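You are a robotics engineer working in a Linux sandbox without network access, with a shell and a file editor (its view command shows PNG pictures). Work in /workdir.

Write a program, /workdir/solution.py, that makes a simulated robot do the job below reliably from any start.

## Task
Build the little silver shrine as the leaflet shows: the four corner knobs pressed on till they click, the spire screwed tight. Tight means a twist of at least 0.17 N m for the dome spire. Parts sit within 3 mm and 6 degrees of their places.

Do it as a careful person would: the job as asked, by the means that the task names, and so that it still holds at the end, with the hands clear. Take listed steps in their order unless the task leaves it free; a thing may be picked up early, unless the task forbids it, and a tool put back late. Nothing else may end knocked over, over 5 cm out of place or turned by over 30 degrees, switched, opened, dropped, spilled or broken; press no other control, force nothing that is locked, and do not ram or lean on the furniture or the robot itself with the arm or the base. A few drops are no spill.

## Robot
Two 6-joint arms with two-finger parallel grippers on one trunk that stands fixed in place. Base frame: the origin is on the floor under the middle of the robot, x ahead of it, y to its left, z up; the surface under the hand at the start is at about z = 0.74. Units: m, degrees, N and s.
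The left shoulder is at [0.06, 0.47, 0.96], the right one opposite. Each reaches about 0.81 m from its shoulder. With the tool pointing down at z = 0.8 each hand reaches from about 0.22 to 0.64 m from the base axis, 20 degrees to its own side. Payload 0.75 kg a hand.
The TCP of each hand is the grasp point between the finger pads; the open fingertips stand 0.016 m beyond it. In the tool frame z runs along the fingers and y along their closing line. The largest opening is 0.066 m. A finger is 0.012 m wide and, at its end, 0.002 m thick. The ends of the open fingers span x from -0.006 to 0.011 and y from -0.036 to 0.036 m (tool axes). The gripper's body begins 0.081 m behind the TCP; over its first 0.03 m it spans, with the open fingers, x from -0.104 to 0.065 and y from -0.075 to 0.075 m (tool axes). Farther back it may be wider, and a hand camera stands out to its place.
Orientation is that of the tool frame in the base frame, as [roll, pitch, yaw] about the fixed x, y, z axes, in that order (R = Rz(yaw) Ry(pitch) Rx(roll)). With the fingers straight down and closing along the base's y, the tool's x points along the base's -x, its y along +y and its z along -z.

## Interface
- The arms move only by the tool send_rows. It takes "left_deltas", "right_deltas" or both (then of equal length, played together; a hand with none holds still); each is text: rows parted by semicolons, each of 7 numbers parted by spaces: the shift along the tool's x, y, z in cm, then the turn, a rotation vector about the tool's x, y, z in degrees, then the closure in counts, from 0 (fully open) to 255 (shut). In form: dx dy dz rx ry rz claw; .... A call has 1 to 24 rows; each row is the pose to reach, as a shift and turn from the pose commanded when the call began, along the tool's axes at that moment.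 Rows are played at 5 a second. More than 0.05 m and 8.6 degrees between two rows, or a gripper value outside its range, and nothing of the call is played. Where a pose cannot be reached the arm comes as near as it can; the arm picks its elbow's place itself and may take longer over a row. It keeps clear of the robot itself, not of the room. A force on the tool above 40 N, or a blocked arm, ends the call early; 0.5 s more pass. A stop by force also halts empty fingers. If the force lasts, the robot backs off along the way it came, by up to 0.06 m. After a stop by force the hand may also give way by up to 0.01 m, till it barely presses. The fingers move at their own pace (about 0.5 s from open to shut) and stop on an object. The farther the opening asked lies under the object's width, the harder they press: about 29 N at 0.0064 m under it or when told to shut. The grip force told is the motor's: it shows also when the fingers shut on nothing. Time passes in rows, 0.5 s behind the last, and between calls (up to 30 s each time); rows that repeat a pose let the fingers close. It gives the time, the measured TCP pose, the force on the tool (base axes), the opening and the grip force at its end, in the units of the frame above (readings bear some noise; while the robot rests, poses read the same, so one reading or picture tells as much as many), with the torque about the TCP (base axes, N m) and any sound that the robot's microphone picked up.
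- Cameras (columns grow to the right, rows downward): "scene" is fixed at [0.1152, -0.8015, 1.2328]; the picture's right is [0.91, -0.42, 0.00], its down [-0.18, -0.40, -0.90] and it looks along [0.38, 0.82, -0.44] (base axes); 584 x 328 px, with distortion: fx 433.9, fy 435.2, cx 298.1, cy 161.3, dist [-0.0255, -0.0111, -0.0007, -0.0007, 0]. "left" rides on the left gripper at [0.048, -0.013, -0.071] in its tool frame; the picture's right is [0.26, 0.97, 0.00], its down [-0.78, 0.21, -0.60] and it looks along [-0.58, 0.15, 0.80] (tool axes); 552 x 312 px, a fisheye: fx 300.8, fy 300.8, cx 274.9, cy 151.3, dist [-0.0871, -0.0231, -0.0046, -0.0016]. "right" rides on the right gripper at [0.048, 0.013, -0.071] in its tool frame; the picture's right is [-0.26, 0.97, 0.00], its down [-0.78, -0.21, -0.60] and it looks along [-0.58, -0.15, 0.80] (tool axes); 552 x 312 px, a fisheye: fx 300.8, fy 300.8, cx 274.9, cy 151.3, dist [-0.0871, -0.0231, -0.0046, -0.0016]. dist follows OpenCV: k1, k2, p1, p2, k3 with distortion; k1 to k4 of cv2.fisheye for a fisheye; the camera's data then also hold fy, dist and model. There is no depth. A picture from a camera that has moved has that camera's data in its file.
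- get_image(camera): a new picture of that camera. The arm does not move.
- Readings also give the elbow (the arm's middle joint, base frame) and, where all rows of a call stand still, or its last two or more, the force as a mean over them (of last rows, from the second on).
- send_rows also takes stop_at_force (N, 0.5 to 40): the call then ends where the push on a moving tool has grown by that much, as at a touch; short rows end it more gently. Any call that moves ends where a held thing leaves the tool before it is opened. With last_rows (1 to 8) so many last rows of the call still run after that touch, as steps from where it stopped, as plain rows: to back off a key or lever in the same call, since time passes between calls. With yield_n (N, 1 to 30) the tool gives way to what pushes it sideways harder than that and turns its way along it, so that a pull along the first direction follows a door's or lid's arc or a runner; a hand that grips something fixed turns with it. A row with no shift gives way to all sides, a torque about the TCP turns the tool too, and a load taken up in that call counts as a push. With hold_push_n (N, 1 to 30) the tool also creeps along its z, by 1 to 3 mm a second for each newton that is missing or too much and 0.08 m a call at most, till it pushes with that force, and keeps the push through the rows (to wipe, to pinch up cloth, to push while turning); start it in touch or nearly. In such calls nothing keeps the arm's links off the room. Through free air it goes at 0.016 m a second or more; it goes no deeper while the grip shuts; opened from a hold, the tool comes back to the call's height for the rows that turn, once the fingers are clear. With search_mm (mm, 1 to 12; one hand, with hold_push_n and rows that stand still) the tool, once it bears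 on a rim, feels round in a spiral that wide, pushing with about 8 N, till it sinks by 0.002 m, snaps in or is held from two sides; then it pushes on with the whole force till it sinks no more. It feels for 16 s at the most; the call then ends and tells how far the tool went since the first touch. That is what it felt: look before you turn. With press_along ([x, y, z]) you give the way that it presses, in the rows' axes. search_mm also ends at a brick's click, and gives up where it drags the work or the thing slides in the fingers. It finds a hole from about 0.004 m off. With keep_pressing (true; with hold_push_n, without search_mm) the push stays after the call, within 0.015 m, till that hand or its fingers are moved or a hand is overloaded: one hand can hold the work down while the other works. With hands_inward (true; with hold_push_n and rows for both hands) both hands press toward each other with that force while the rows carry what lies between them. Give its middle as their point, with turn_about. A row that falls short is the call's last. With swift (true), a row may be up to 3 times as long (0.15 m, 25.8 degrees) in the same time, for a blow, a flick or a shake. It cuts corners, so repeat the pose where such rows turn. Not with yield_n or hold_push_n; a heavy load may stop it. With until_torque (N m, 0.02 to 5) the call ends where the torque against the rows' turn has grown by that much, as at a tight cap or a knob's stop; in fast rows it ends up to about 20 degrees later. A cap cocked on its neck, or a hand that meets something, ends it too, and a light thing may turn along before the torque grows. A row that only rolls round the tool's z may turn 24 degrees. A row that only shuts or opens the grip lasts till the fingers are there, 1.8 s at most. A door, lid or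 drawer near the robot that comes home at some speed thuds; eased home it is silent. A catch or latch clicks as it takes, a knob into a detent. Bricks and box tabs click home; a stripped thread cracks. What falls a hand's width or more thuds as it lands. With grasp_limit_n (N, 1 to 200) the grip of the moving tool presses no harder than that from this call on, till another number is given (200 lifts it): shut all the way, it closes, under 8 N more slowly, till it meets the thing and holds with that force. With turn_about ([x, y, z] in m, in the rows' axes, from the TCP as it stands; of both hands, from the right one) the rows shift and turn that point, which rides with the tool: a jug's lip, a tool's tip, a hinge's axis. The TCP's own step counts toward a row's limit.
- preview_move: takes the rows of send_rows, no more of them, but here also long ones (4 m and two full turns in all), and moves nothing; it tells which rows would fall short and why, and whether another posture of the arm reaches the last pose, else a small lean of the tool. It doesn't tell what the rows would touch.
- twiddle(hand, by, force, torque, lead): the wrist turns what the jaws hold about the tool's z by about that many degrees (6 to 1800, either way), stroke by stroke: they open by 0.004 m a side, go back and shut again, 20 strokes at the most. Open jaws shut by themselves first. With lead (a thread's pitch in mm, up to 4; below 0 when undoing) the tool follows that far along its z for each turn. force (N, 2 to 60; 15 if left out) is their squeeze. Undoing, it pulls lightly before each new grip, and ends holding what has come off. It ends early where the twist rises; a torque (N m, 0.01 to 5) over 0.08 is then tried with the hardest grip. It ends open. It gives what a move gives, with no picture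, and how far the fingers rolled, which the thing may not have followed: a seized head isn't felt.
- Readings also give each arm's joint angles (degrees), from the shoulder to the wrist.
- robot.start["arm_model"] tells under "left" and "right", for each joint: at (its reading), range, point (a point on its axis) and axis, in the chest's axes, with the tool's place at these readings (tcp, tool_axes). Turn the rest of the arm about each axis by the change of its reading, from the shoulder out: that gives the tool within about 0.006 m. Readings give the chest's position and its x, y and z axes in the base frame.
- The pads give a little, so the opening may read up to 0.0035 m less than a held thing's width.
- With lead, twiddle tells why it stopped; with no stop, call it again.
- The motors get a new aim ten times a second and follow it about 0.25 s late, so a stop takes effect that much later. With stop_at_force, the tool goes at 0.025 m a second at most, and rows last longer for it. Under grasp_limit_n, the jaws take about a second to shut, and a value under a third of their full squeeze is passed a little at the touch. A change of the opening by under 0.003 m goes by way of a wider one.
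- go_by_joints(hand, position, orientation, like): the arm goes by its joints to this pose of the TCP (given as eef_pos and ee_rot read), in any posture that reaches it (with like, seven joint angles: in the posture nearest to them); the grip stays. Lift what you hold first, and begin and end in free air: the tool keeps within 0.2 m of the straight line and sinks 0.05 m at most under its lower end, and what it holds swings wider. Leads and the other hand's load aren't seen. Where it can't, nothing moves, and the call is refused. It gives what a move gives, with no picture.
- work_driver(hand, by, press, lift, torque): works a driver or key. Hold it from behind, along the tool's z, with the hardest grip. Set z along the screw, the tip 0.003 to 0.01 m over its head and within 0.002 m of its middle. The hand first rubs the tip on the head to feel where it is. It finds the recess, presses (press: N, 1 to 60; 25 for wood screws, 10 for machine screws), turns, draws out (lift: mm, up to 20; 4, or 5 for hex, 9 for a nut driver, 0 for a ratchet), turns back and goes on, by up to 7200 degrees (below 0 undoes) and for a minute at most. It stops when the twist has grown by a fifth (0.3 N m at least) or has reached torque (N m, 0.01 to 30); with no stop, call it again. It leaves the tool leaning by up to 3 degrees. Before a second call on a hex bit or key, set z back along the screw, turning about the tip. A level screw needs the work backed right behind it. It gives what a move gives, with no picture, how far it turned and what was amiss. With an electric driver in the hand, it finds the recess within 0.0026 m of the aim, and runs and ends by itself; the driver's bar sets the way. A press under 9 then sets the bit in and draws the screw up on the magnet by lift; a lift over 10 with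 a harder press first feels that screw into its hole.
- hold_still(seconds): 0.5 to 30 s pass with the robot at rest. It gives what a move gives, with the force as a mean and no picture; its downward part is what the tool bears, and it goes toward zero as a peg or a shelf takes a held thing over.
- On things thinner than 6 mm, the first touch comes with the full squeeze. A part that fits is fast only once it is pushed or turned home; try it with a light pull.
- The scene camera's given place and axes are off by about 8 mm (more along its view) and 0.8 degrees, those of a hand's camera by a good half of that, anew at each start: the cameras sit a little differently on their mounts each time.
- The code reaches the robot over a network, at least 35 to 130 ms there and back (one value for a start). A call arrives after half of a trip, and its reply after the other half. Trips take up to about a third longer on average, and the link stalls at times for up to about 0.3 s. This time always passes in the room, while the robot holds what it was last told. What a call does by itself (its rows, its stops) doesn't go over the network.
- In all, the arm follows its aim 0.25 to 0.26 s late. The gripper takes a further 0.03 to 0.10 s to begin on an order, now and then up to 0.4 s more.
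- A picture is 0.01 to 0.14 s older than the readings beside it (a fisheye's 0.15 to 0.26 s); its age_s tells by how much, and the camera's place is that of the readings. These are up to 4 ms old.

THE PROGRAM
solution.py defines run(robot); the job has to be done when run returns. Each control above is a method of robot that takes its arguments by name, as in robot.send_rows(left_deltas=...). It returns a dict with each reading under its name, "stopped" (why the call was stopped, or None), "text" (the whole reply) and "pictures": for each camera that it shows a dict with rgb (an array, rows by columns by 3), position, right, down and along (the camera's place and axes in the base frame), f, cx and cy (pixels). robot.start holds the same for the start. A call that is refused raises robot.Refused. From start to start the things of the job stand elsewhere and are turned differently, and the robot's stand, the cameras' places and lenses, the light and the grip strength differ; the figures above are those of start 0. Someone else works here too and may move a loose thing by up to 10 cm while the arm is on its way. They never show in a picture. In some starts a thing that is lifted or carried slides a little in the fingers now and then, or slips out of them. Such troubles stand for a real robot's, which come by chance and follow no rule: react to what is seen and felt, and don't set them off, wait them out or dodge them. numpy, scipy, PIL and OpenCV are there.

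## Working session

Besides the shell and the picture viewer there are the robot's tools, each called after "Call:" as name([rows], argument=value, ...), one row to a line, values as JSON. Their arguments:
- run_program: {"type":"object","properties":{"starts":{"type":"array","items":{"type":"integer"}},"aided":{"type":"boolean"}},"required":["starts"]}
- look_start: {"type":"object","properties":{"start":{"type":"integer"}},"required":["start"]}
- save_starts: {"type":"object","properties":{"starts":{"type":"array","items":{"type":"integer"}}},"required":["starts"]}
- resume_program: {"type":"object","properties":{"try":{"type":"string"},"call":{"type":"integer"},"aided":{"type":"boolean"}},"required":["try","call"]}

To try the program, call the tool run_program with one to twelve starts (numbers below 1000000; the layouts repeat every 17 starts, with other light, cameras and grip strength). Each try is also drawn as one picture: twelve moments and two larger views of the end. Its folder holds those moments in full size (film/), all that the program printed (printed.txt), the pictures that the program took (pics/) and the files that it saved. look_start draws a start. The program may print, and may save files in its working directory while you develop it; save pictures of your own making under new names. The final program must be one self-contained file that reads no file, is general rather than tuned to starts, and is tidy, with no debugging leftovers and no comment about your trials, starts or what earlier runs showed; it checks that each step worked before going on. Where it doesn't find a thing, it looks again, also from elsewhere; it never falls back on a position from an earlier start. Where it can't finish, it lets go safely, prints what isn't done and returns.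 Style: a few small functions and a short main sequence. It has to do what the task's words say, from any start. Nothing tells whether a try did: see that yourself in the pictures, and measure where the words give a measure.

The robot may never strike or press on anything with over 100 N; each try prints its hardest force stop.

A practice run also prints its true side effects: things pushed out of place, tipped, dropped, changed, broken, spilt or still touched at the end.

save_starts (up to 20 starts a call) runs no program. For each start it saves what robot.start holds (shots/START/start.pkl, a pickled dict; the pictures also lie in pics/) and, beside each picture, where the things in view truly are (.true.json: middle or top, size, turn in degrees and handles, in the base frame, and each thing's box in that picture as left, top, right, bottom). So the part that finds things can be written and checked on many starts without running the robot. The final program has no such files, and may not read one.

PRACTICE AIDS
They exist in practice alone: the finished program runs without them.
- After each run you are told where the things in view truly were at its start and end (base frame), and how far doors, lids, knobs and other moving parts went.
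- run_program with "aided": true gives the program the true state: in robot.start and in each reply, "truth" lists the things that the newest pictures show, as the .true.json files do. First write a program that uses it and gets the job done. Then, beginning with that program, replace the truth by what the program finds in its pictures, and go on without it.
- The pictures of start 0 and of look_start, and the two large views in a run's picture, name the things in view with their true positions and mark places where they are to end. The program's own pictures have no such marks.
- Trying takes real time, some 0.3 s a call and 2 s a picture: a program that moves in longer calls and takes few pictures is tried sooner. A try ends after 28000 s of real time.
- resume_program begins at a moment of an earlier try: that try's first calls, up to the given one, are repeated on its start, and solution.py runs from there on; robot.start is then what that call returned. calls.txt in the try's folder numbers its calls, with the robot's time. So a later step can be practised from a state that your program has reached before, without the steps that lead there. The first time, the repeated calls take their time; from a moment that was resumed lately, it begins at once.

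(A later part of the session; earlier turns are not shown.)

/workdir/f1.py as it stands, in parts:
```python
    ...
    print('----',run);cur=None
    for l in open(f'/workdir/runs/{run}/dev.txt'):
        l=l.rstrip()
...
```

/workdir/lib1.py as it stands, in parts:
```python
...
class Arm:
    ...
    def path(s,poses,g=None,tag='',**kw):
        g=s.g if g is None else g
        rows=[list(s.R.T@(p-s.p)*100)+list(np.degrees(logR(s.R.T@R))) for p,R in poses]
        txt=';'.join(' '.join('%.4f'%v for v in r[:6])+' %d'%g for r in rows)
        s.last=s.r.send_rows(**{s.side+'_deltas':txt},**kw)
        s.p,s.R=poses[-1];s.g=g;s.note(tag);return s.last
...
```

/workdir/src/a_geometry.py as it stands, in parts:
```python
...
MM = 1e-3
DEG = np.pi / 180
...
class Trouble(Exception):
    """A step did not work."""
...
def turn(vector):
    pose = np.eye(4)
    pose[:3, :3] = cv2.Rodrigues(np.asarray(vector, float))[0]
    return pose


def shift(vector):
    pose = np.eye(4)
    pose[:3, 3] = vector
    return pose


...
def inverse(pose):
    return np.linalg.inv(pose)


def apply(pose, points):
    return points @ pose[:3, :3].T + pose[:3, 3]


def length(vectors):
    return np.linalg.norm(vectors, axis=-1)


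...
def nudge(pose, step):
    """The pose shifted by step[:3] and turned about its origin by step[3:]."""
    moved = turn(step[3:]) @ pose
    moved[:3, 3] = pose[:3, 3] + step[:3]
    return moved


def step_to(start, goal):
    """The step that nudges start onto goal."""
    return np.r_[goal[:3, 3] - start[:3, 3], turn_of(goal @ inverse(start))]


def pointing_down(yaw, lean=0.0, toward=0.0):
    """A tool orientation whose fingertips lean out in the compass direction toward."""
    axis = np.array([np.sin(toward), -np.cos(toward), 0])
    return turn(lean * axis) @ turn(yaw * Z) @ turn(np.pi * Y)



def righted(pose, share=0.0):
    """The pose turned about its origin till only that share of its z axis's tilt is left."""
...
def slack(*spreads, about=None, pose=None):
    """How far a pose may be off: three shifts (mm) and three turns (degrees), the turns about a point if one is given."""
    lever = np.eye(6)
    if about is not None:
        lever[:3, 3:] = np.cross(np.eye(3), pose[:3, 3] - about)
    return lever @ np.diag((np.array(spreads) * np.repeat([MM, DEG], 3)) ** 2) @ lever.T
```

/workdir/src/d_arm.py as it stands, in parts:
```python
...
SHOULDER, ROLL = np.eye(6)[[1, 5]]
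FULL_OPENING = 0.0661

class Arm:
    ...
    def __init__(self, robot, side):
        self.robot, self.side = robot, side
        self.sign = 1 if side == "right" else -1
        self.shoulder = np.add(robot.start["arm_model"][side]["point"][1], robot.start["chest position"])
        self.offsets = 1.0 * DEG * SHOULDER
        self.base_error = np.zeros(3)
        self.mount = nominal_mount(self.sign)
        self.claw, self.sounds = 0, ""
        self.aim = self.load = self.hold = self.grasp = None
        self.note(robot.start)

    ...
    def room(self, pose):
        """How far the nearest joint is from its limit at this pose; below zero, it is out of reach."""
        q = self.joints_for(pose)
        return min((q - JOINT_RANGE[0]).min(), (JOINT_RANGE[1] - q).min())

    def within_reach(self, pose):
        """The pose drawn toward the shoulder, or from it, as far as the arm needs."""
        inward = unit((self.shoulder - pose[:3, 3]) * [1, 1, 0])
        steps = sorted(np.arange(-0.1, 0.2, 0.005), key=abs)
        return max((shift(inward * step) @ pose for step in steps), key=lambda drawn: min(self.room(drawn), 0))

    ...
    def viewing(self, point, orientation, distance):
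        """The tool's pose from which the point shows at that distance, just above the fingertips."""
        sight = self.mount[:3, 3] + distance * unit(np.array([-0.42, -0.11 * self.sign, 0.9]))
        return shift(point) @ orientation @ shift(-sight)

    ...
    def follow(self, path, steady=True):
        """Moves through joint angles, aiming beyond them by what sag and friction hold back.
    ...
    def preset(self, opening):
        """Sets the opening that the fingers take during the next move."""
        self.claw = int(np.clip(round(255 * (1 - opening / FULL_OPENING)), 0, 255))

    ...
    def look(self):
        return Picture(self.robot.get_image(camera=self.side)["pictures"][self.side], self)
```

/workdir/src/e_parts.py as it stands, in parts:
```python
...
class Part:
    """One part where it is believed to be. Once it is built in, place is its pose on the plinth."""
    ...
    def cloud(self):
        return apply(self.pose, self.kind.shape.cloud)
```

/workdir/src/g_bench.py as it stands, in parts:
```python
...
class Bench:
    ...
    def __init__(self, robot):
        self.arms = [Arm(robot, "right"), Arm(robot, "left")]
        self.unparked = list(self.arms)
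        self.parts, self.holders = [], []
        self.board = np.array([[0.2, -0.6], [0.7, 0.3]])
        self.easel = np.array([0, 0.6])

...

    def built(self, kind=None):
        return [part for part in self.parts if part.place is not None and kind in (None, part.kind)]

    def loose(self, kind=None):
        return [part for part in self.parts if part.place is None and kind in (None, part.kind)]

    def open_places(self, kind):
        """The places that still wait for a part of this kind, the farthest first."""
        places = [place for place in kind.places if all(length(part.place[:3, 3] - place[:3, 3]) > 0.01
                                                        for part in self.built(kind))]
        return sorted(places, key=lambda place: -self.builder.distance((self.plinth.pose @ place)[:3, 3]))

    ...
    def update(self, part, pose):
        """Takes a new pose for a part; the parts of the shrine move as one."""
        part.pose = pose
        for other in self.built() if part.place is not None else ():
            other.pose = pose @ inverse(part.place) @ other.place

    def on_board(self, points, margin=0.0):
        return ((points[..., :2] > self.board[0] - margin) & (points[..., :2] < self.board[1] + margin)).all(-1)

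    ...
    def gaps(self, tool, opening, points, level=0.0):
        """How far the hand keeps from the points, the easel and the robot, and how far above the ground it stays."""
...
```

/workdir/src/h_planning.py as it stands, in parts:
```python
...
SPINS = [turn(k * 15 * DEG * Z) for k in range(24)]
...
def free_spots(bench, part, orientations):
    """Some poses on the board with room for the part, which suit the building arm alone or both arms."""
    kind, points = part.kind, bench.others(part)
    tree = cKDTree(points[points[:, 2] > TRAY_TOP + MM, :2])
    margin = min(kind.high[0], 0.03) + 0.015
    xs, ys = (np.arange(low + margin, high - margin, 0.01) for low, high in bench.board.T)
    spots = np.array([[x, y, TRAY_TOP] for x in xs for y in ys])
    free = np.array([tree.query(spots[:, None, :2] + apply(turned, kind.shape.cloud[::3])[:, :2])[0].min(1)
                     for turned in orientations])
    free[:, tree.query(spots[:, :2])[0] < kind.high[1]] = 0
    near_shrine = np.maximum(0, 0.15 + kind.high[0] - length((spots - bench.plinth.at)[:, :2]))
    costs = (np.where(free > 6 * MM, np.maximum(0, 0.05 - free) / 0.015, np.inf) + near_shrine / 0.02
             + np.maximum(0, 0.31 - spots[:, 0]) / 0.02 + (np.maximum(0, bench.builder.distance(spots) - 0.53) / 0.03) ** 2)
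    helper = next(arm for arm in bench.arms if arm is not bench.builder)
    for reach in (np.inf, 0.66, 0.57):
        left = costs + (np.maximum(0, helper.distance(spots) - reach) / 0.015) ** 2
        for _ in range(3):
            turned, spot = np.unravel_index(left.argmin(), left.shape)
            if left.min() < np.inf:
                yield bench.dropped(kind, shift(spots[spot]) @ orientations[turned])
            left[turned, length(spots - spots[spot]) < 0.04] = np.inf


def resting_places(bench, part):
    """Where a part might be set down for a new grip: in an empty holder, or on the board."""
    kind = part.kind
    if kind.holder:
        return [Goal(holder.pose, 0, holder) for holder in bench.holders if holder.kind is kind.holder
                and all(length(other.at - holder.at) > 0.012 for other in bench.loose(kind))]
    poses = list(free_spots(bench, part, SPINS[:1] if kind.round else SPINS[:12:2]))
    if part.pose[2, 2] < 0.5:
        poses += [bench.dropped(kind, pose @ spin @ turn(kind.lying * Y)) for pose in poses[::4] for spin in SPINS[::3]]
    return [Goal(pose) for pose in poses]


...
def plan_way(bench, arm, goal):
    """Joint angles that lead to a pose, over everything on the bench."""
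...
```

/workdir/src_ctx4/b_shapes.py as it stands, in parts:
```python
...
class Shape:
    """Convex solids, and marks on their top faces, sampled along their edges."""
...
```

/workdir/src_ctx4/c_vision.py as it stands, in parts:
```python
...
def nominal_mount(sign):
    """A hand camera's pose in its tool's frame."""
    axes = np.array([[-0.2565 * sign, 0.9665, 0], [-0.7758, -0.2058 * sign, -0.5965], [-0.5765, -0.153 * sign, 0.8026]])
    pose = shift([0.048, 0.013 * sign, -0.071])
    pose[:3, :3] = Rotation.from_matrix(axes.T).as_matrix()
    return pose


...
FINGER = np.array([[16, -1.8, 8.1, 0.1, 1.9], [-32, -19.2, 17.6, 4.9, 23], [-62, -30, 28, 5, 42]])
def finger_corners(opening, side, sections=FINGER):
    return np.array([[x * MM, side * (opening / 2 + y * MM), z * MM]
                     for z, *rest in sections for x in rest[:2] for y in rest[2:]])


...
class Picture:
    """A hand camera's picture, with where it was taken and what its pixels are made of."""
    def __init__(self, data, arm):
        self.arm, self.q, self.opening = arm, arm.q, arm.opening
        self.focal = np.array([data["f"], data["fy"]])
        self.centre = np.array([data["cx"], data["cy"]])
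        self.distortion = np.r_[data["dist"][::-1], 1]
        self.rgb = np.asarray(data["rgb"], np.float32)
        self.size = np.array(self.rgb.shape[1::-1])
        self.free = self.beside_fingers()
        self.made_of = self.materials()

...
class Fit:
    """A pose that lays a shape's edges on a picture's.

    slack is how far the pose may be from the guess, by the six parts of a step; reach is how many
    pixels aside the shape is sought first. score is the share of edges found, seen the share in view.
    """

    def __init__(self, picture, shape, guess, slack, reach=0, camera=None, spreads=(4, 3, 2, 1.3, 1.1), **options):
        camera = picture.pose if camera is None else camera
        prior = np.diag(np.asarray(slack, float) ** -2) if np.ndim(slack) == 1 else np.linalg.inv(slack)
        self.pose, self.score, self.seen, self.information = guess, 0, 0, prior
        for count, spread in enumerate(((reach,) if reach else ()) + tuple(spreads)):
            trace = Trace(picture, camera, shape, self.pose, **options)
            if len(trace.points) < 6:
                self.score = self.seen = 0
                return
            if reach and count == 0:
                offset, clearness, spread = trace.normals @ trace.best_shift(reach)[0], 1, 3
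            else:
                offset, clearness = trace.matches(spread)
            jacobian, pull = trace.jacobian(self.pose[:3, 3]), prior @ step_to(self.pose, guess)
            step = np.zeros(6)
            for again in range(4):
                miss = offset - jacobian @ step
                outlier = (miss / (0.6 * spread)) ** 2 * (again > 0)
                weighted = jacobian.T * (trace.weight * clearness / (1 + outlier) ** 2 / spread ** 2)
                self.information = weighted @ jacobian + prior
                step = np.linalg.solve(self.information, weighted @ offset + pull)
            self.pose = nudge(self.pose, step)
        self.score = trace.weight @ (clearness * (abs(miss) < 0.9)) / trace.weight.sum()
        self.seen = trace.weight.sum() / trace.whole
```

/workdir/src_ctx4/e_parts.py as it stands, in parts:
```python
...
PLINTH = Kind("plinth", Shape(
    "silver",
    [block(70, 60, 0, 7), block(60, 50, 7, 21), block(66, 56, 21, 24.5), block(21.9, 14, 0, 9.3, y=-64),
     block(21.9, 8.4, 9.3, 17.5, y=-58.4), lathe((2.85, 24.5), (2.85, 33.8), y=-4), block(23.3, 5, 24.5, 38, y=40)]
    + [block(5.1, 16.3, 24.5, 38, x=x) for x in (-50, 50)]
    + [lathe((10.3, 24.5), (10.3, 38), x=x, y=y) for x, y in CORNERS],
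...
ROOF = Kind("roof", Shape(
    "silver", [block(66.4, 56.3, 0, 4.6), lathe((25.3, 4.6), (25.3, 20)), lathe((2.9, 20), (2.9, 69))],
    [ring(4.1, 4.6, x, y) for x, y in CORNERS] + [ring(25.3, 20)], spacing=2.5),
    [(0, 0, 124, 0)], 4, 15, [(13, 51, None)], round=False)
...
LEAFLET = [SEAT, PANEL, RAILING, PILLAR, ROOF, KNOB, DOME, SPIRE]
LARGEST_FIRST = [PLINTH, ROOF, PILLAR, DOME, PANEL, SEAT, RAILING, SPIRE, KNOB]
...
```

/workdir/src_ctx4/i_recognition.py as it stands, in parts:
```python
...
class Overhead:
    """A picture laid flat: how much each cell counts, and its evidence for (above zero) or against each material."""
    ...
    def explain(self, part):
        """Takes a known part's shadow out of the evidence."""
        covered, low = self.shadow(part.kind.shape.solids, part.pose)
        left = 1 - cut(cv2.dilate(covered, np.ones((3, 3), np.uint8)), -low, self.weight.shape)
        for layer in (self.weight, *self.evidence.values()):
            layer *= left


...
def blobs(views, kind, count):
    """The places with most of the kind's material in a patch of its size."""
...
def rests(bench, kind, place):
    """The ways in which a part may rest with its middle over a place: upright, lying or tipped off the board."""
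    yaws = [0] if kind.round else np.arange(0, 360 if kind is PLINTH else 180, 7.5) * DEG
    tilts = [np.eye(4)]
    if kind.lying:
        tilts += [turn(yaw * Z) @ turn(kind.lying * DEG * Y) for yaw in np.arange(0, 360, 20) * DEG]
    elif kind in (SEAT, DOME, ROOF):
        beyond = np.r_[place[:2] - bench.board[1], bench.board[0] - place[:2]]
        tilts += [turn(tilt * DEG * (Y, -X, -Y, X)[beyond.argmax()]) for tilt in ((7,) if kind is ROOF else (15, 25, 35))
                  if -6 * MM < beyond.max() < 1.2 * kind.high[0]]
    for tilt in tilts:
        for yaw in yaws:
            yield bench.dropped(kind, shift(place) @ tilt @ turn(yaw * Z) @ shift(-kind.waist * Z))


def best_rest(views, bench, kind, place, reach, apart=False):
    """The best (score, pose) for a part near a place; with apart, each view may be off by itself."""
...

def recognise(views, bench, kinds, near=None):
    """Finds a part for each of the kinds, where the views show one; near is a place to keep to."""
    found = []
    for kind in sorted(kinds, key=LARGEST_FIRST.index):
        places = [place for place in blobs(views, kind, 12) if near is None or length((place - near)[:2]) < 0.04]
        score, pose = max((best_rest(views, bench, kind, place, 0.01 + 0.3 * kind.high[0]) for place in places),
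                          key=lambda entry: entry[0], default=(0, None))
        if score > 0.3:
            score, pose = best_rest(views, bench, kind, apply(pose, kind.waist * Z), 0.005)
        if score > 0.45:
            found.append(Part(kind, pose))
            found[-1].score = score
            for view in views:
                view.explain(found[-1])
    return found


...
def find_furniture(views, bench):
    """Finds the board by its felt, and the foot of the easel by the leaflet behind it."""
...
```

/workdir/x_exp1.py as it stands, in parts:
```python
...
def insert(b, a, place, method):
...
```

```bash
cd /workdir && python3 - <<'EOF'
import re
def sub(f,a,b,n=1):
    s=open(f).read();assert a in s,(f,a);open(f,'w').write(s.replace(a,b) if n==0 else s.replace(a,b,n))
sub('src/a_geometry.py','np.cross(np.eye(3), pose[:3, 3] - about)','np.cross(np.eye(3), pose[:3, 3] - about).T')
sub('src/a_geometry.py','turn(np.pi * Y)\n\n\n\n','turn(np.pi * Y)\n\n\n')
sub('src/i_recognition.py','turn(kind.lying * DEG * Y)','turn(kind.lying * Y)')
sub('src/i_recognition.py','''def recognise(views, bench, kinds, near=None):
    """Finds a part for each of the kinds, where the views show one; near is a place to keep to."""
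    found = []
    for kind in sorted(kinds, key=LARGEST_FIRST.index):
        places = [place for place in blobs(views, kind, 12) if near is None or length((place - near)[:2]) < 0.04]
        score, pose = max((best_rest(views, bench, kind, place, 0.01 + 0.3 * kind.high[0]) for place in places),
                          key=lambda entry: entry[0], default=(0, None))
        if score > 0.3:
            score, pose = best_rest(views, bench, kind, apply(pose, kind.waist * Z), 0.005)
        if score > 0.45:
            found.append(Part(kind, pose))
            found[-1].score = score
''','''def recognise(views, bench, kinds):
    """Finds a part for each of the kinds, where the views show one."""
    found = []
    for kind in sorted(kinds, key=LARGEST_FIRST.index):
        score, pose = max((best_rest(views, bench, kind, place, 0.01 + 0.3 * kind.high[0]) for place in blobs(views, kind, 12)),
                          key=lambda entry: entry[0], default=(0, None))
        if score > 0.3:
            score, pose = best_rest(views, bench, kind, apply(pose, kind.waist * Z), 0.005)
        if score > 0.38:
            found.append(Part(kind, pose))
''')
sub('src/c_vision.py','''        prior = np.diag(np.asarray(slack, float) ** -2) if np.ndim(slack) == 1 else np.linalg.inv(slack)
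''','''        prior = np.linalg.inv(covariance)
''')
sub('src/c_vision.py','def __init__(self, picture, shape, guess, slack, reach=0','def __init__(self, picture, shape, guess, covariance, reach=0')
sub('src/c_vision.py','''    slack is how far the pose may be from the guess, by the six parts of a step; reach is how many
    pixels aside the shape is sought first. score is the share of edges found, seen the share in view.''','''    covariance tells how far the pose may be from the guess; reach is how many pixels aside the shape
    is sought first. score is the share of edges found, seen the share in view.''')
EOF
cat > src/f_calibration.py <<'EOF'


# ------------------------------------------------------------- calibration

def find_mount(arm, pictures):
    """Finds the camera's place on the hand from the outline of the open fingers."""
    fingers = Shape("dark", [finger_corners(FULL_OPENING, side, FINGER[:2]) / MM for side in (-1, 1)], spacing=1)
    fingers.weight[fingers.points[:, 2] < -0.030] = 0
    mean = Picture(dict(pictures[0].data, rgb=np.mean([picture.rgb for picture in pictures], 0)), arm)
    mean.free[:] = 1
    nominal = nominal_mount(arm.sign)
    fits = [Fit(mean, fingers, shift(depth * MM * nominal[:3, 2]), slack(6, 6, 6, 0.4, 0.4, 0.4), reach=30,
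                camera=nominal, spreads=(6, 4, 3, 2, 1.5, 1.2), masked=False) for depth in (-6, 0, 6)]
    arm.mount = inverse(max(fits, key=lambda fit: fit.score).pose) @ nominal


def find_offsets(arms, sightings, guess):
    """Finds the joints' offsets, and the plinth's pose, from sightings of it: pictures, each with a fit."""
    seen = [(picture, inverse(picture.pose) @ fit.pose) for picture, fit in sightings]
    scale = np.r_[50 * MM, 50 * MM, MM, 0.3 * DEG, 0.3 * DEG, 0.3,
                  np.tile([0.7 * DEG] * 3 + [2 * DEG] * 3 + [2 * MM, 2 * MM, 5 * MM], len(arms))]
    noise = np.array([MM, MM, 1.5 * MM, 0.6 * DEG, 0.6 * DEG, 0.4 * DEG])

    def adopt(scaled):
        for arm, values in zip(arms, (scaled * scale)[6:].reshape(-1, 9)):
            arm.offsets, arm.base_error = USUAL_OFFSETS + values[:6], values[6:]
        return nudge(guess, (scaled * scale)[:6])

    def misses(scaled):
        plinth = adopt(scaled)
        errors = [step_to(inverse(picture.pose) @ plinth, pose) / noise / max(1, length(pose[:3, 3]) / 0.22) ** 2
                  for picture, pose in seen]
        return np.r_[np.ravel(errors), scaled]

    return adopt(least_squares(misses, np.zeros(len(scale)), loss="soft_l1", max_nfev=25).x)
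EOF
python3 - <<'EOF'
def sub(f,a,b,n=1):
    s=open(f).read();assert a in s,(f,a);open(f,'w').write(s.replace(a,b) if n==0 else s.replace(a,b,n))
import os;os.chdir('/workdir')
sub('src/c_vision.py','self.arm, self.q, self.opening = arm, arm.q, arm.opening','self.data, self.arm, self.q, self.opening = data, arm, arm.q, arm.opening')
sub('src/d_arm.py','self.offsets = 1.0 * DEG * SHOULDER','self.offsets = USUAL_OFFSETS')
sub('src/d_arm.py','FULL_OPENING = 0.0661','USUAL_OFFSETS = 1.0 * DEG * SHOULDER\nFULL_OPENING = 0.0661')
EOF
cat > src/j_survey.py <<'EOF'


# ------------------------------------------------------------------ survey

STATIONS = {"right": [(0.3, -0.4), (0.45, -0.4), (0.42, -0.15)], "left": [(0.45, 0.15), (0.3, 0)]}
STATION_SHIFTS = [(0, 0), (-0.04, 0.07), (0.04, -0.07), (-0.05, -0.08)]


def park(bench, arm):
    if arm in bench.unparked:
        arm.follow(plan_way(bench, arm, shift([0.27, -0.42 * arm.sign, 1.06]) @ pointing_down(0)))
        bench.unparked.remove(arm)


def travel(bench, arm, goal):
    """Takes an arm to a pose, or as near as it reaches; the other arm first goes out of its way."""
    park(bench, bench.other_arm(arm))
    bench.unparked = [arm]
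    arm.follow(plan_way(bench, arm, arm.within_reach(goal)))


def survey(bench, arm):
    """Pictures all round from the arm's stations, which are shifted from one survey to the next."""
    height = max([1.0] + [part.cloud()[:, 2].max() + 0.07 for part in bench.built()])
    pictures = []
    arm.preset(FULL_OPENING)
    for count, station in enumerate(STATIONS[arm.side]):
        place = np.r_[np.add(station, STATION_SHIFTS[bench.surveys % len(STATION_SHIFTS)]), height]
        for yaw in (-100, -35, 35, 100)[::(-1) ** count]:
            travel(bench, arm, shift(place) @ pointing_down(arm.bearing(place) + yaw * DEG))
            pictures.append(arm.look())
    return pictures


def circle(bench, arm, point):
    """Pictures of a point from several sides, with the wrist in several postures."""
    bearing, pictures = arm.bearing(point), []
    for yaw, lean, toward in ((-70, 20, 0), (0, 25, 0), (50, 10, 40), (130, 20, -30)):
        for distance, more in ((0.2, 0), (0.24, 10), (0.28, 15), (0.32, 25), (0.38, 35), (0.44, 45)):
            turned = pointing_down(bearing + yaw * DEG * arm.sign, min(lean + more, 55) * DEG, bearing + toward * DEG)
            pose = arm.viewing(point, turned, distance)
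            if arm.room(pose) > 0 and pose[2, 3] > 0.92 and bench.gaps(pose, FULL_OPENING, point[None])[0].min() > 0.01:
                travel(bench, arm, pose)
                pictures.append(arm.look())
                break
    return pictures


def sight_plinth(pictures, guesses):
    """The guess, or its half turn, at which the pictures show the plinth best; and the clear sightings there."""
    best = (0.4, None, [])
    for guess in (guess @ spin for guess in guesses for spin in SPINS[::12]):
        fits = [Fit(picture, PLINTH.shape, guess, slack(20, 20, 20, 4, 4, 4), reach=36, spreads=(6, 4, 3, 2, 1.3, 1.1))
                for picture in pictures]
        whole = [(picture, fit) for picture, fit in zip(pictures, fits) if fit.seen > 0.6]
        score = sum(fit.score for _, fit in whole) / (len(whole) + 0.2)
        if score > best[0]:
            best = score, guess, [(picture, fit) for picture, fit in whole if fit.score > 0.42]
    _, guess, sightings = best
    if not sightings:
        raise Trouble("the plinth was not found")
    return nudge(guess, np.median([step_to(guess, fit.pose) for _, fit in sightings], 0) * [1, 1, 0, 0, 0, 1]), sightings


def find_plinth(bench, pictures):
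    views = [Overhead(picture) for picture in pictures]
    find_furniture(views, bench)
    found = [best_rest(views, bench, PLINTH, place, 0.035, apart=True) for place in blobs(views, PLINTH, 12)
             if bench.on_board(place)]
    guesses = [pose for score, pose in sorted(found, key=lambda entry: -entry[0])[:2] if score > 0]
    return sight_plinth(pictures, guesses + [plinth.pose for plinth in bench.built(PLINTH)])[0]


def calibrate(bench):
    """Finds the cameras' mounts, the plinth and the joints' offsets; gives the pictures that this took."""
    pictures, plinth = [], None
    for arm in bench.arms:
        own = survey(bench, arm)
        find_mount(arm, own)
        plinth = find_plinth(bench, own) if plinth is None else plinth
        pictures += own + circle(bench, arm, plinth[:3, 3] + 0.02 * Z)
    plinth, sightings = sight_plinth(pictures, [plinth])
    bench.parts = [Part(PLINTH, find_offsets(bench.arms, sightings, plinth), PLINTH.places[0])]
    return pictures


def take_stock(bench):
    """Looks over the bench and finds every part that is not built in; for a missing one it looks from elsewhere too."""
    pictures = []
    for _ in range(2):
        bench.surveys += 1
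        if not bench.parts:
            pictures += calibrate(bench)
        else:
            pictures += [picture for arm in bench.arms for picture in survey(bench, arm)]
            if not bench.built(ROOF):
                bench.update(bench.plinth, find_plinth(bench, pictures))
        views = [Overhead(picture) for picture in pictures]
        find_furniture(views, bench)
        for view in views:
            for part in bench.built():
                view.explain(part)
        wanted = [kind for kind in LEAFLET for _ in bench.open_places(kind)]
        bench.parts = bench.built() + recognise(views, bench, wanted)
        bench.holders += [Part(part.kind.holder, part.pose) for part in bench.loose() if part.kind.holder
                          and all(length(part.at - holder.at) > 0.015 for holder in bench.holders)]
        if len(bench.loose()) == len(wanted):
            return
EOF
python3 - <<'EOF'
def sub(f,a,b,n=1):
    s=open(f).read();assert a in s,(f,a);open(f,'w').write(s.replace(a,b) if n==0 else s.replace(a,b,n))
import os;os.chdir('/workdir')
sub('src/g_bench.py','''        self.parts, self.holders = [], []
''','''        self.parts, self.holders = [], []
        self.surveys, self.tight = -1, False
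''')
sub('src/g_bench.py','''    def built(self, kind=None):''','''    def other_arm(self, arm):
        return self.arms[1 - self.arms.index(arm)]

    def built(self, kind=None):''')
sub('src/h_planning.py','''    helper = next(arm for arm in bench.arms if arm is not bench.builder)
''','''    helper = bench.other_arm(bench.builder)
''')
EOF
python3 - <<'EOF'
import sys;sys.path.insert(0,'/workdir')
import json,pickle,numpy as np
for n in range(17):
    s=pickle.load(open(f'/workdir/shots/{n}/start.pkl','rb'));th={}
    for c in ['scene','left','right']:
        for t in json.load(open(f'/workdir/shots/{n}/pics/000_{c}.true.json'))['things']: th[(t['name'],tuple(t['centre']))]=t
    p=[t for t in th.values() if 'plinth' in t['name']][0];sh=np.add(s['arm_model']['right']['point'][1],s['chest position'])
    c=np.array(p['centre'][:2])+.009*np.array([-np.sin(np.radians(p['yaw'])),np.cos(np.radians(p['yaw']))])
    print(n,len(th),c.round(3),p['yaw'],'d=%.3f'%np.linalg.norm(c-sh[:2]),sh.round(3),s['left_eef_pos'],s['right_eef_pos'])
EOF
```

```text
0 16 [ 0.38  -0.178] 116.0 d=0.433 [ 0.06 -0.47  0.96] [0.354, 0.0087, 0.9951] [0.4185, -0.4129, 1.0759]
1 16 [ 0.396 -0.235] 165.0 d=0.410 [ 0.06 -0.47  0.96] [0.2871, -0.0341, 0.9682] [0.3252, -0.3101, 1.0424]
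2 16 [ 0.445 -0.15 ] -90.0 d=0.501 [ 0.06 -0.47  0.96] [0.3541, -0.0057, 0.9675] [0.3556, -0.2989, 1.0457]
3 16 [ 0.445 -0.15 ] -90.0 d=0.500 [ 0.06 -0.47  0.96] [0.3537, -0.0023, 0.9668] [0.361, -0.2725, 1.0416]
4 16 [ 0.461 -0.143] -90.0 d=0.517 [ 0.06 -0.47  0.96] [0.2901, -0.0108, 1.0425] [0.3076, -0.3396, 1.1027]
5 16 [ 0.391 -0.174] 2.0 d=0.444 [ 0.06 -0.47  0.96] [0.2891, -0.0175, 0.9694] [0.2999, -0.3314, 1.0853]
6 16 [ 0.539 -0.129] -173.0 d=0.588 [ 0.06 -0.47  0.96] [0.3503, 0.0508, 0.9698] [0.3525, -0.28, 1.021]
7 16 [ 0.369 -0.226] 12.0 d=0.394 [ 0.06 -0.47  0.96] [0.354, 0.0004, 0.968] [0.3228, -0.4815, 0.9941]
8 16 [ 0.395 -0.15 ] -90.0 d=0.463 [ 0.06 -0.47  0.96] [0.3538, 0.0062, 0.9684] [0.3159, -0.3258, 0.9993]
9 16 [ 0.442 -0.096] -169.0 d=0.535 [ 0.06 -0.47  0.96] [0.3536, 0.0244, 1.0126] [0.3264, -0.348, 1.0269]
10 16 [ 0.34  -0.184] 102.0 d=0.401 [ 0.06 -0.47  0.96] [0.3537, -0.0055, 0.9681] [0.3531, -0.4429, 1.0388]
11 16 [ 0.383 -0.155] -173.0 d=0.451 [ 0.06 -0.47  0.96] [0.2887, -0.0236, 0.9972] [0.3514, -0.3274, 0.9931]
12 16 [ 0.444 -0.138] -13.0 d=0.507 [ 0.06 -0.47  0.96] [0.3535, 0.0127, 0.9691] [0.388, -0.3264, 1.0065]
13 16 [ 0.412 -0.165] 86.0 d=0.466 [ 0.06 -0.47  0.96] [0.354, -0.0094, 0.9687] [0.3799, -0.3858, 1.0111]
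14 16 [ 0.489 -0.178] -78.0 d=0.519 [ 0.06 -0.47  0.96] [0.3534, 0.0226, 1.0076] [0.3632, -0.3486, 1.0325]
15 16 [ 0.534 -0.194] 13.0 d=0.548 [ 0.06 -0.47  0.96] [0.3528, 0.0312, 0.9691] [0.2876, -0.3425, 1.1015]
16 16 [ 0.401 -0.168] 136.0 d=0.455 [ 0.06 -0.47  0.96] [0.2886, -0.0228, 0.9688] [0.364, -0.4725, 1.0504]
```

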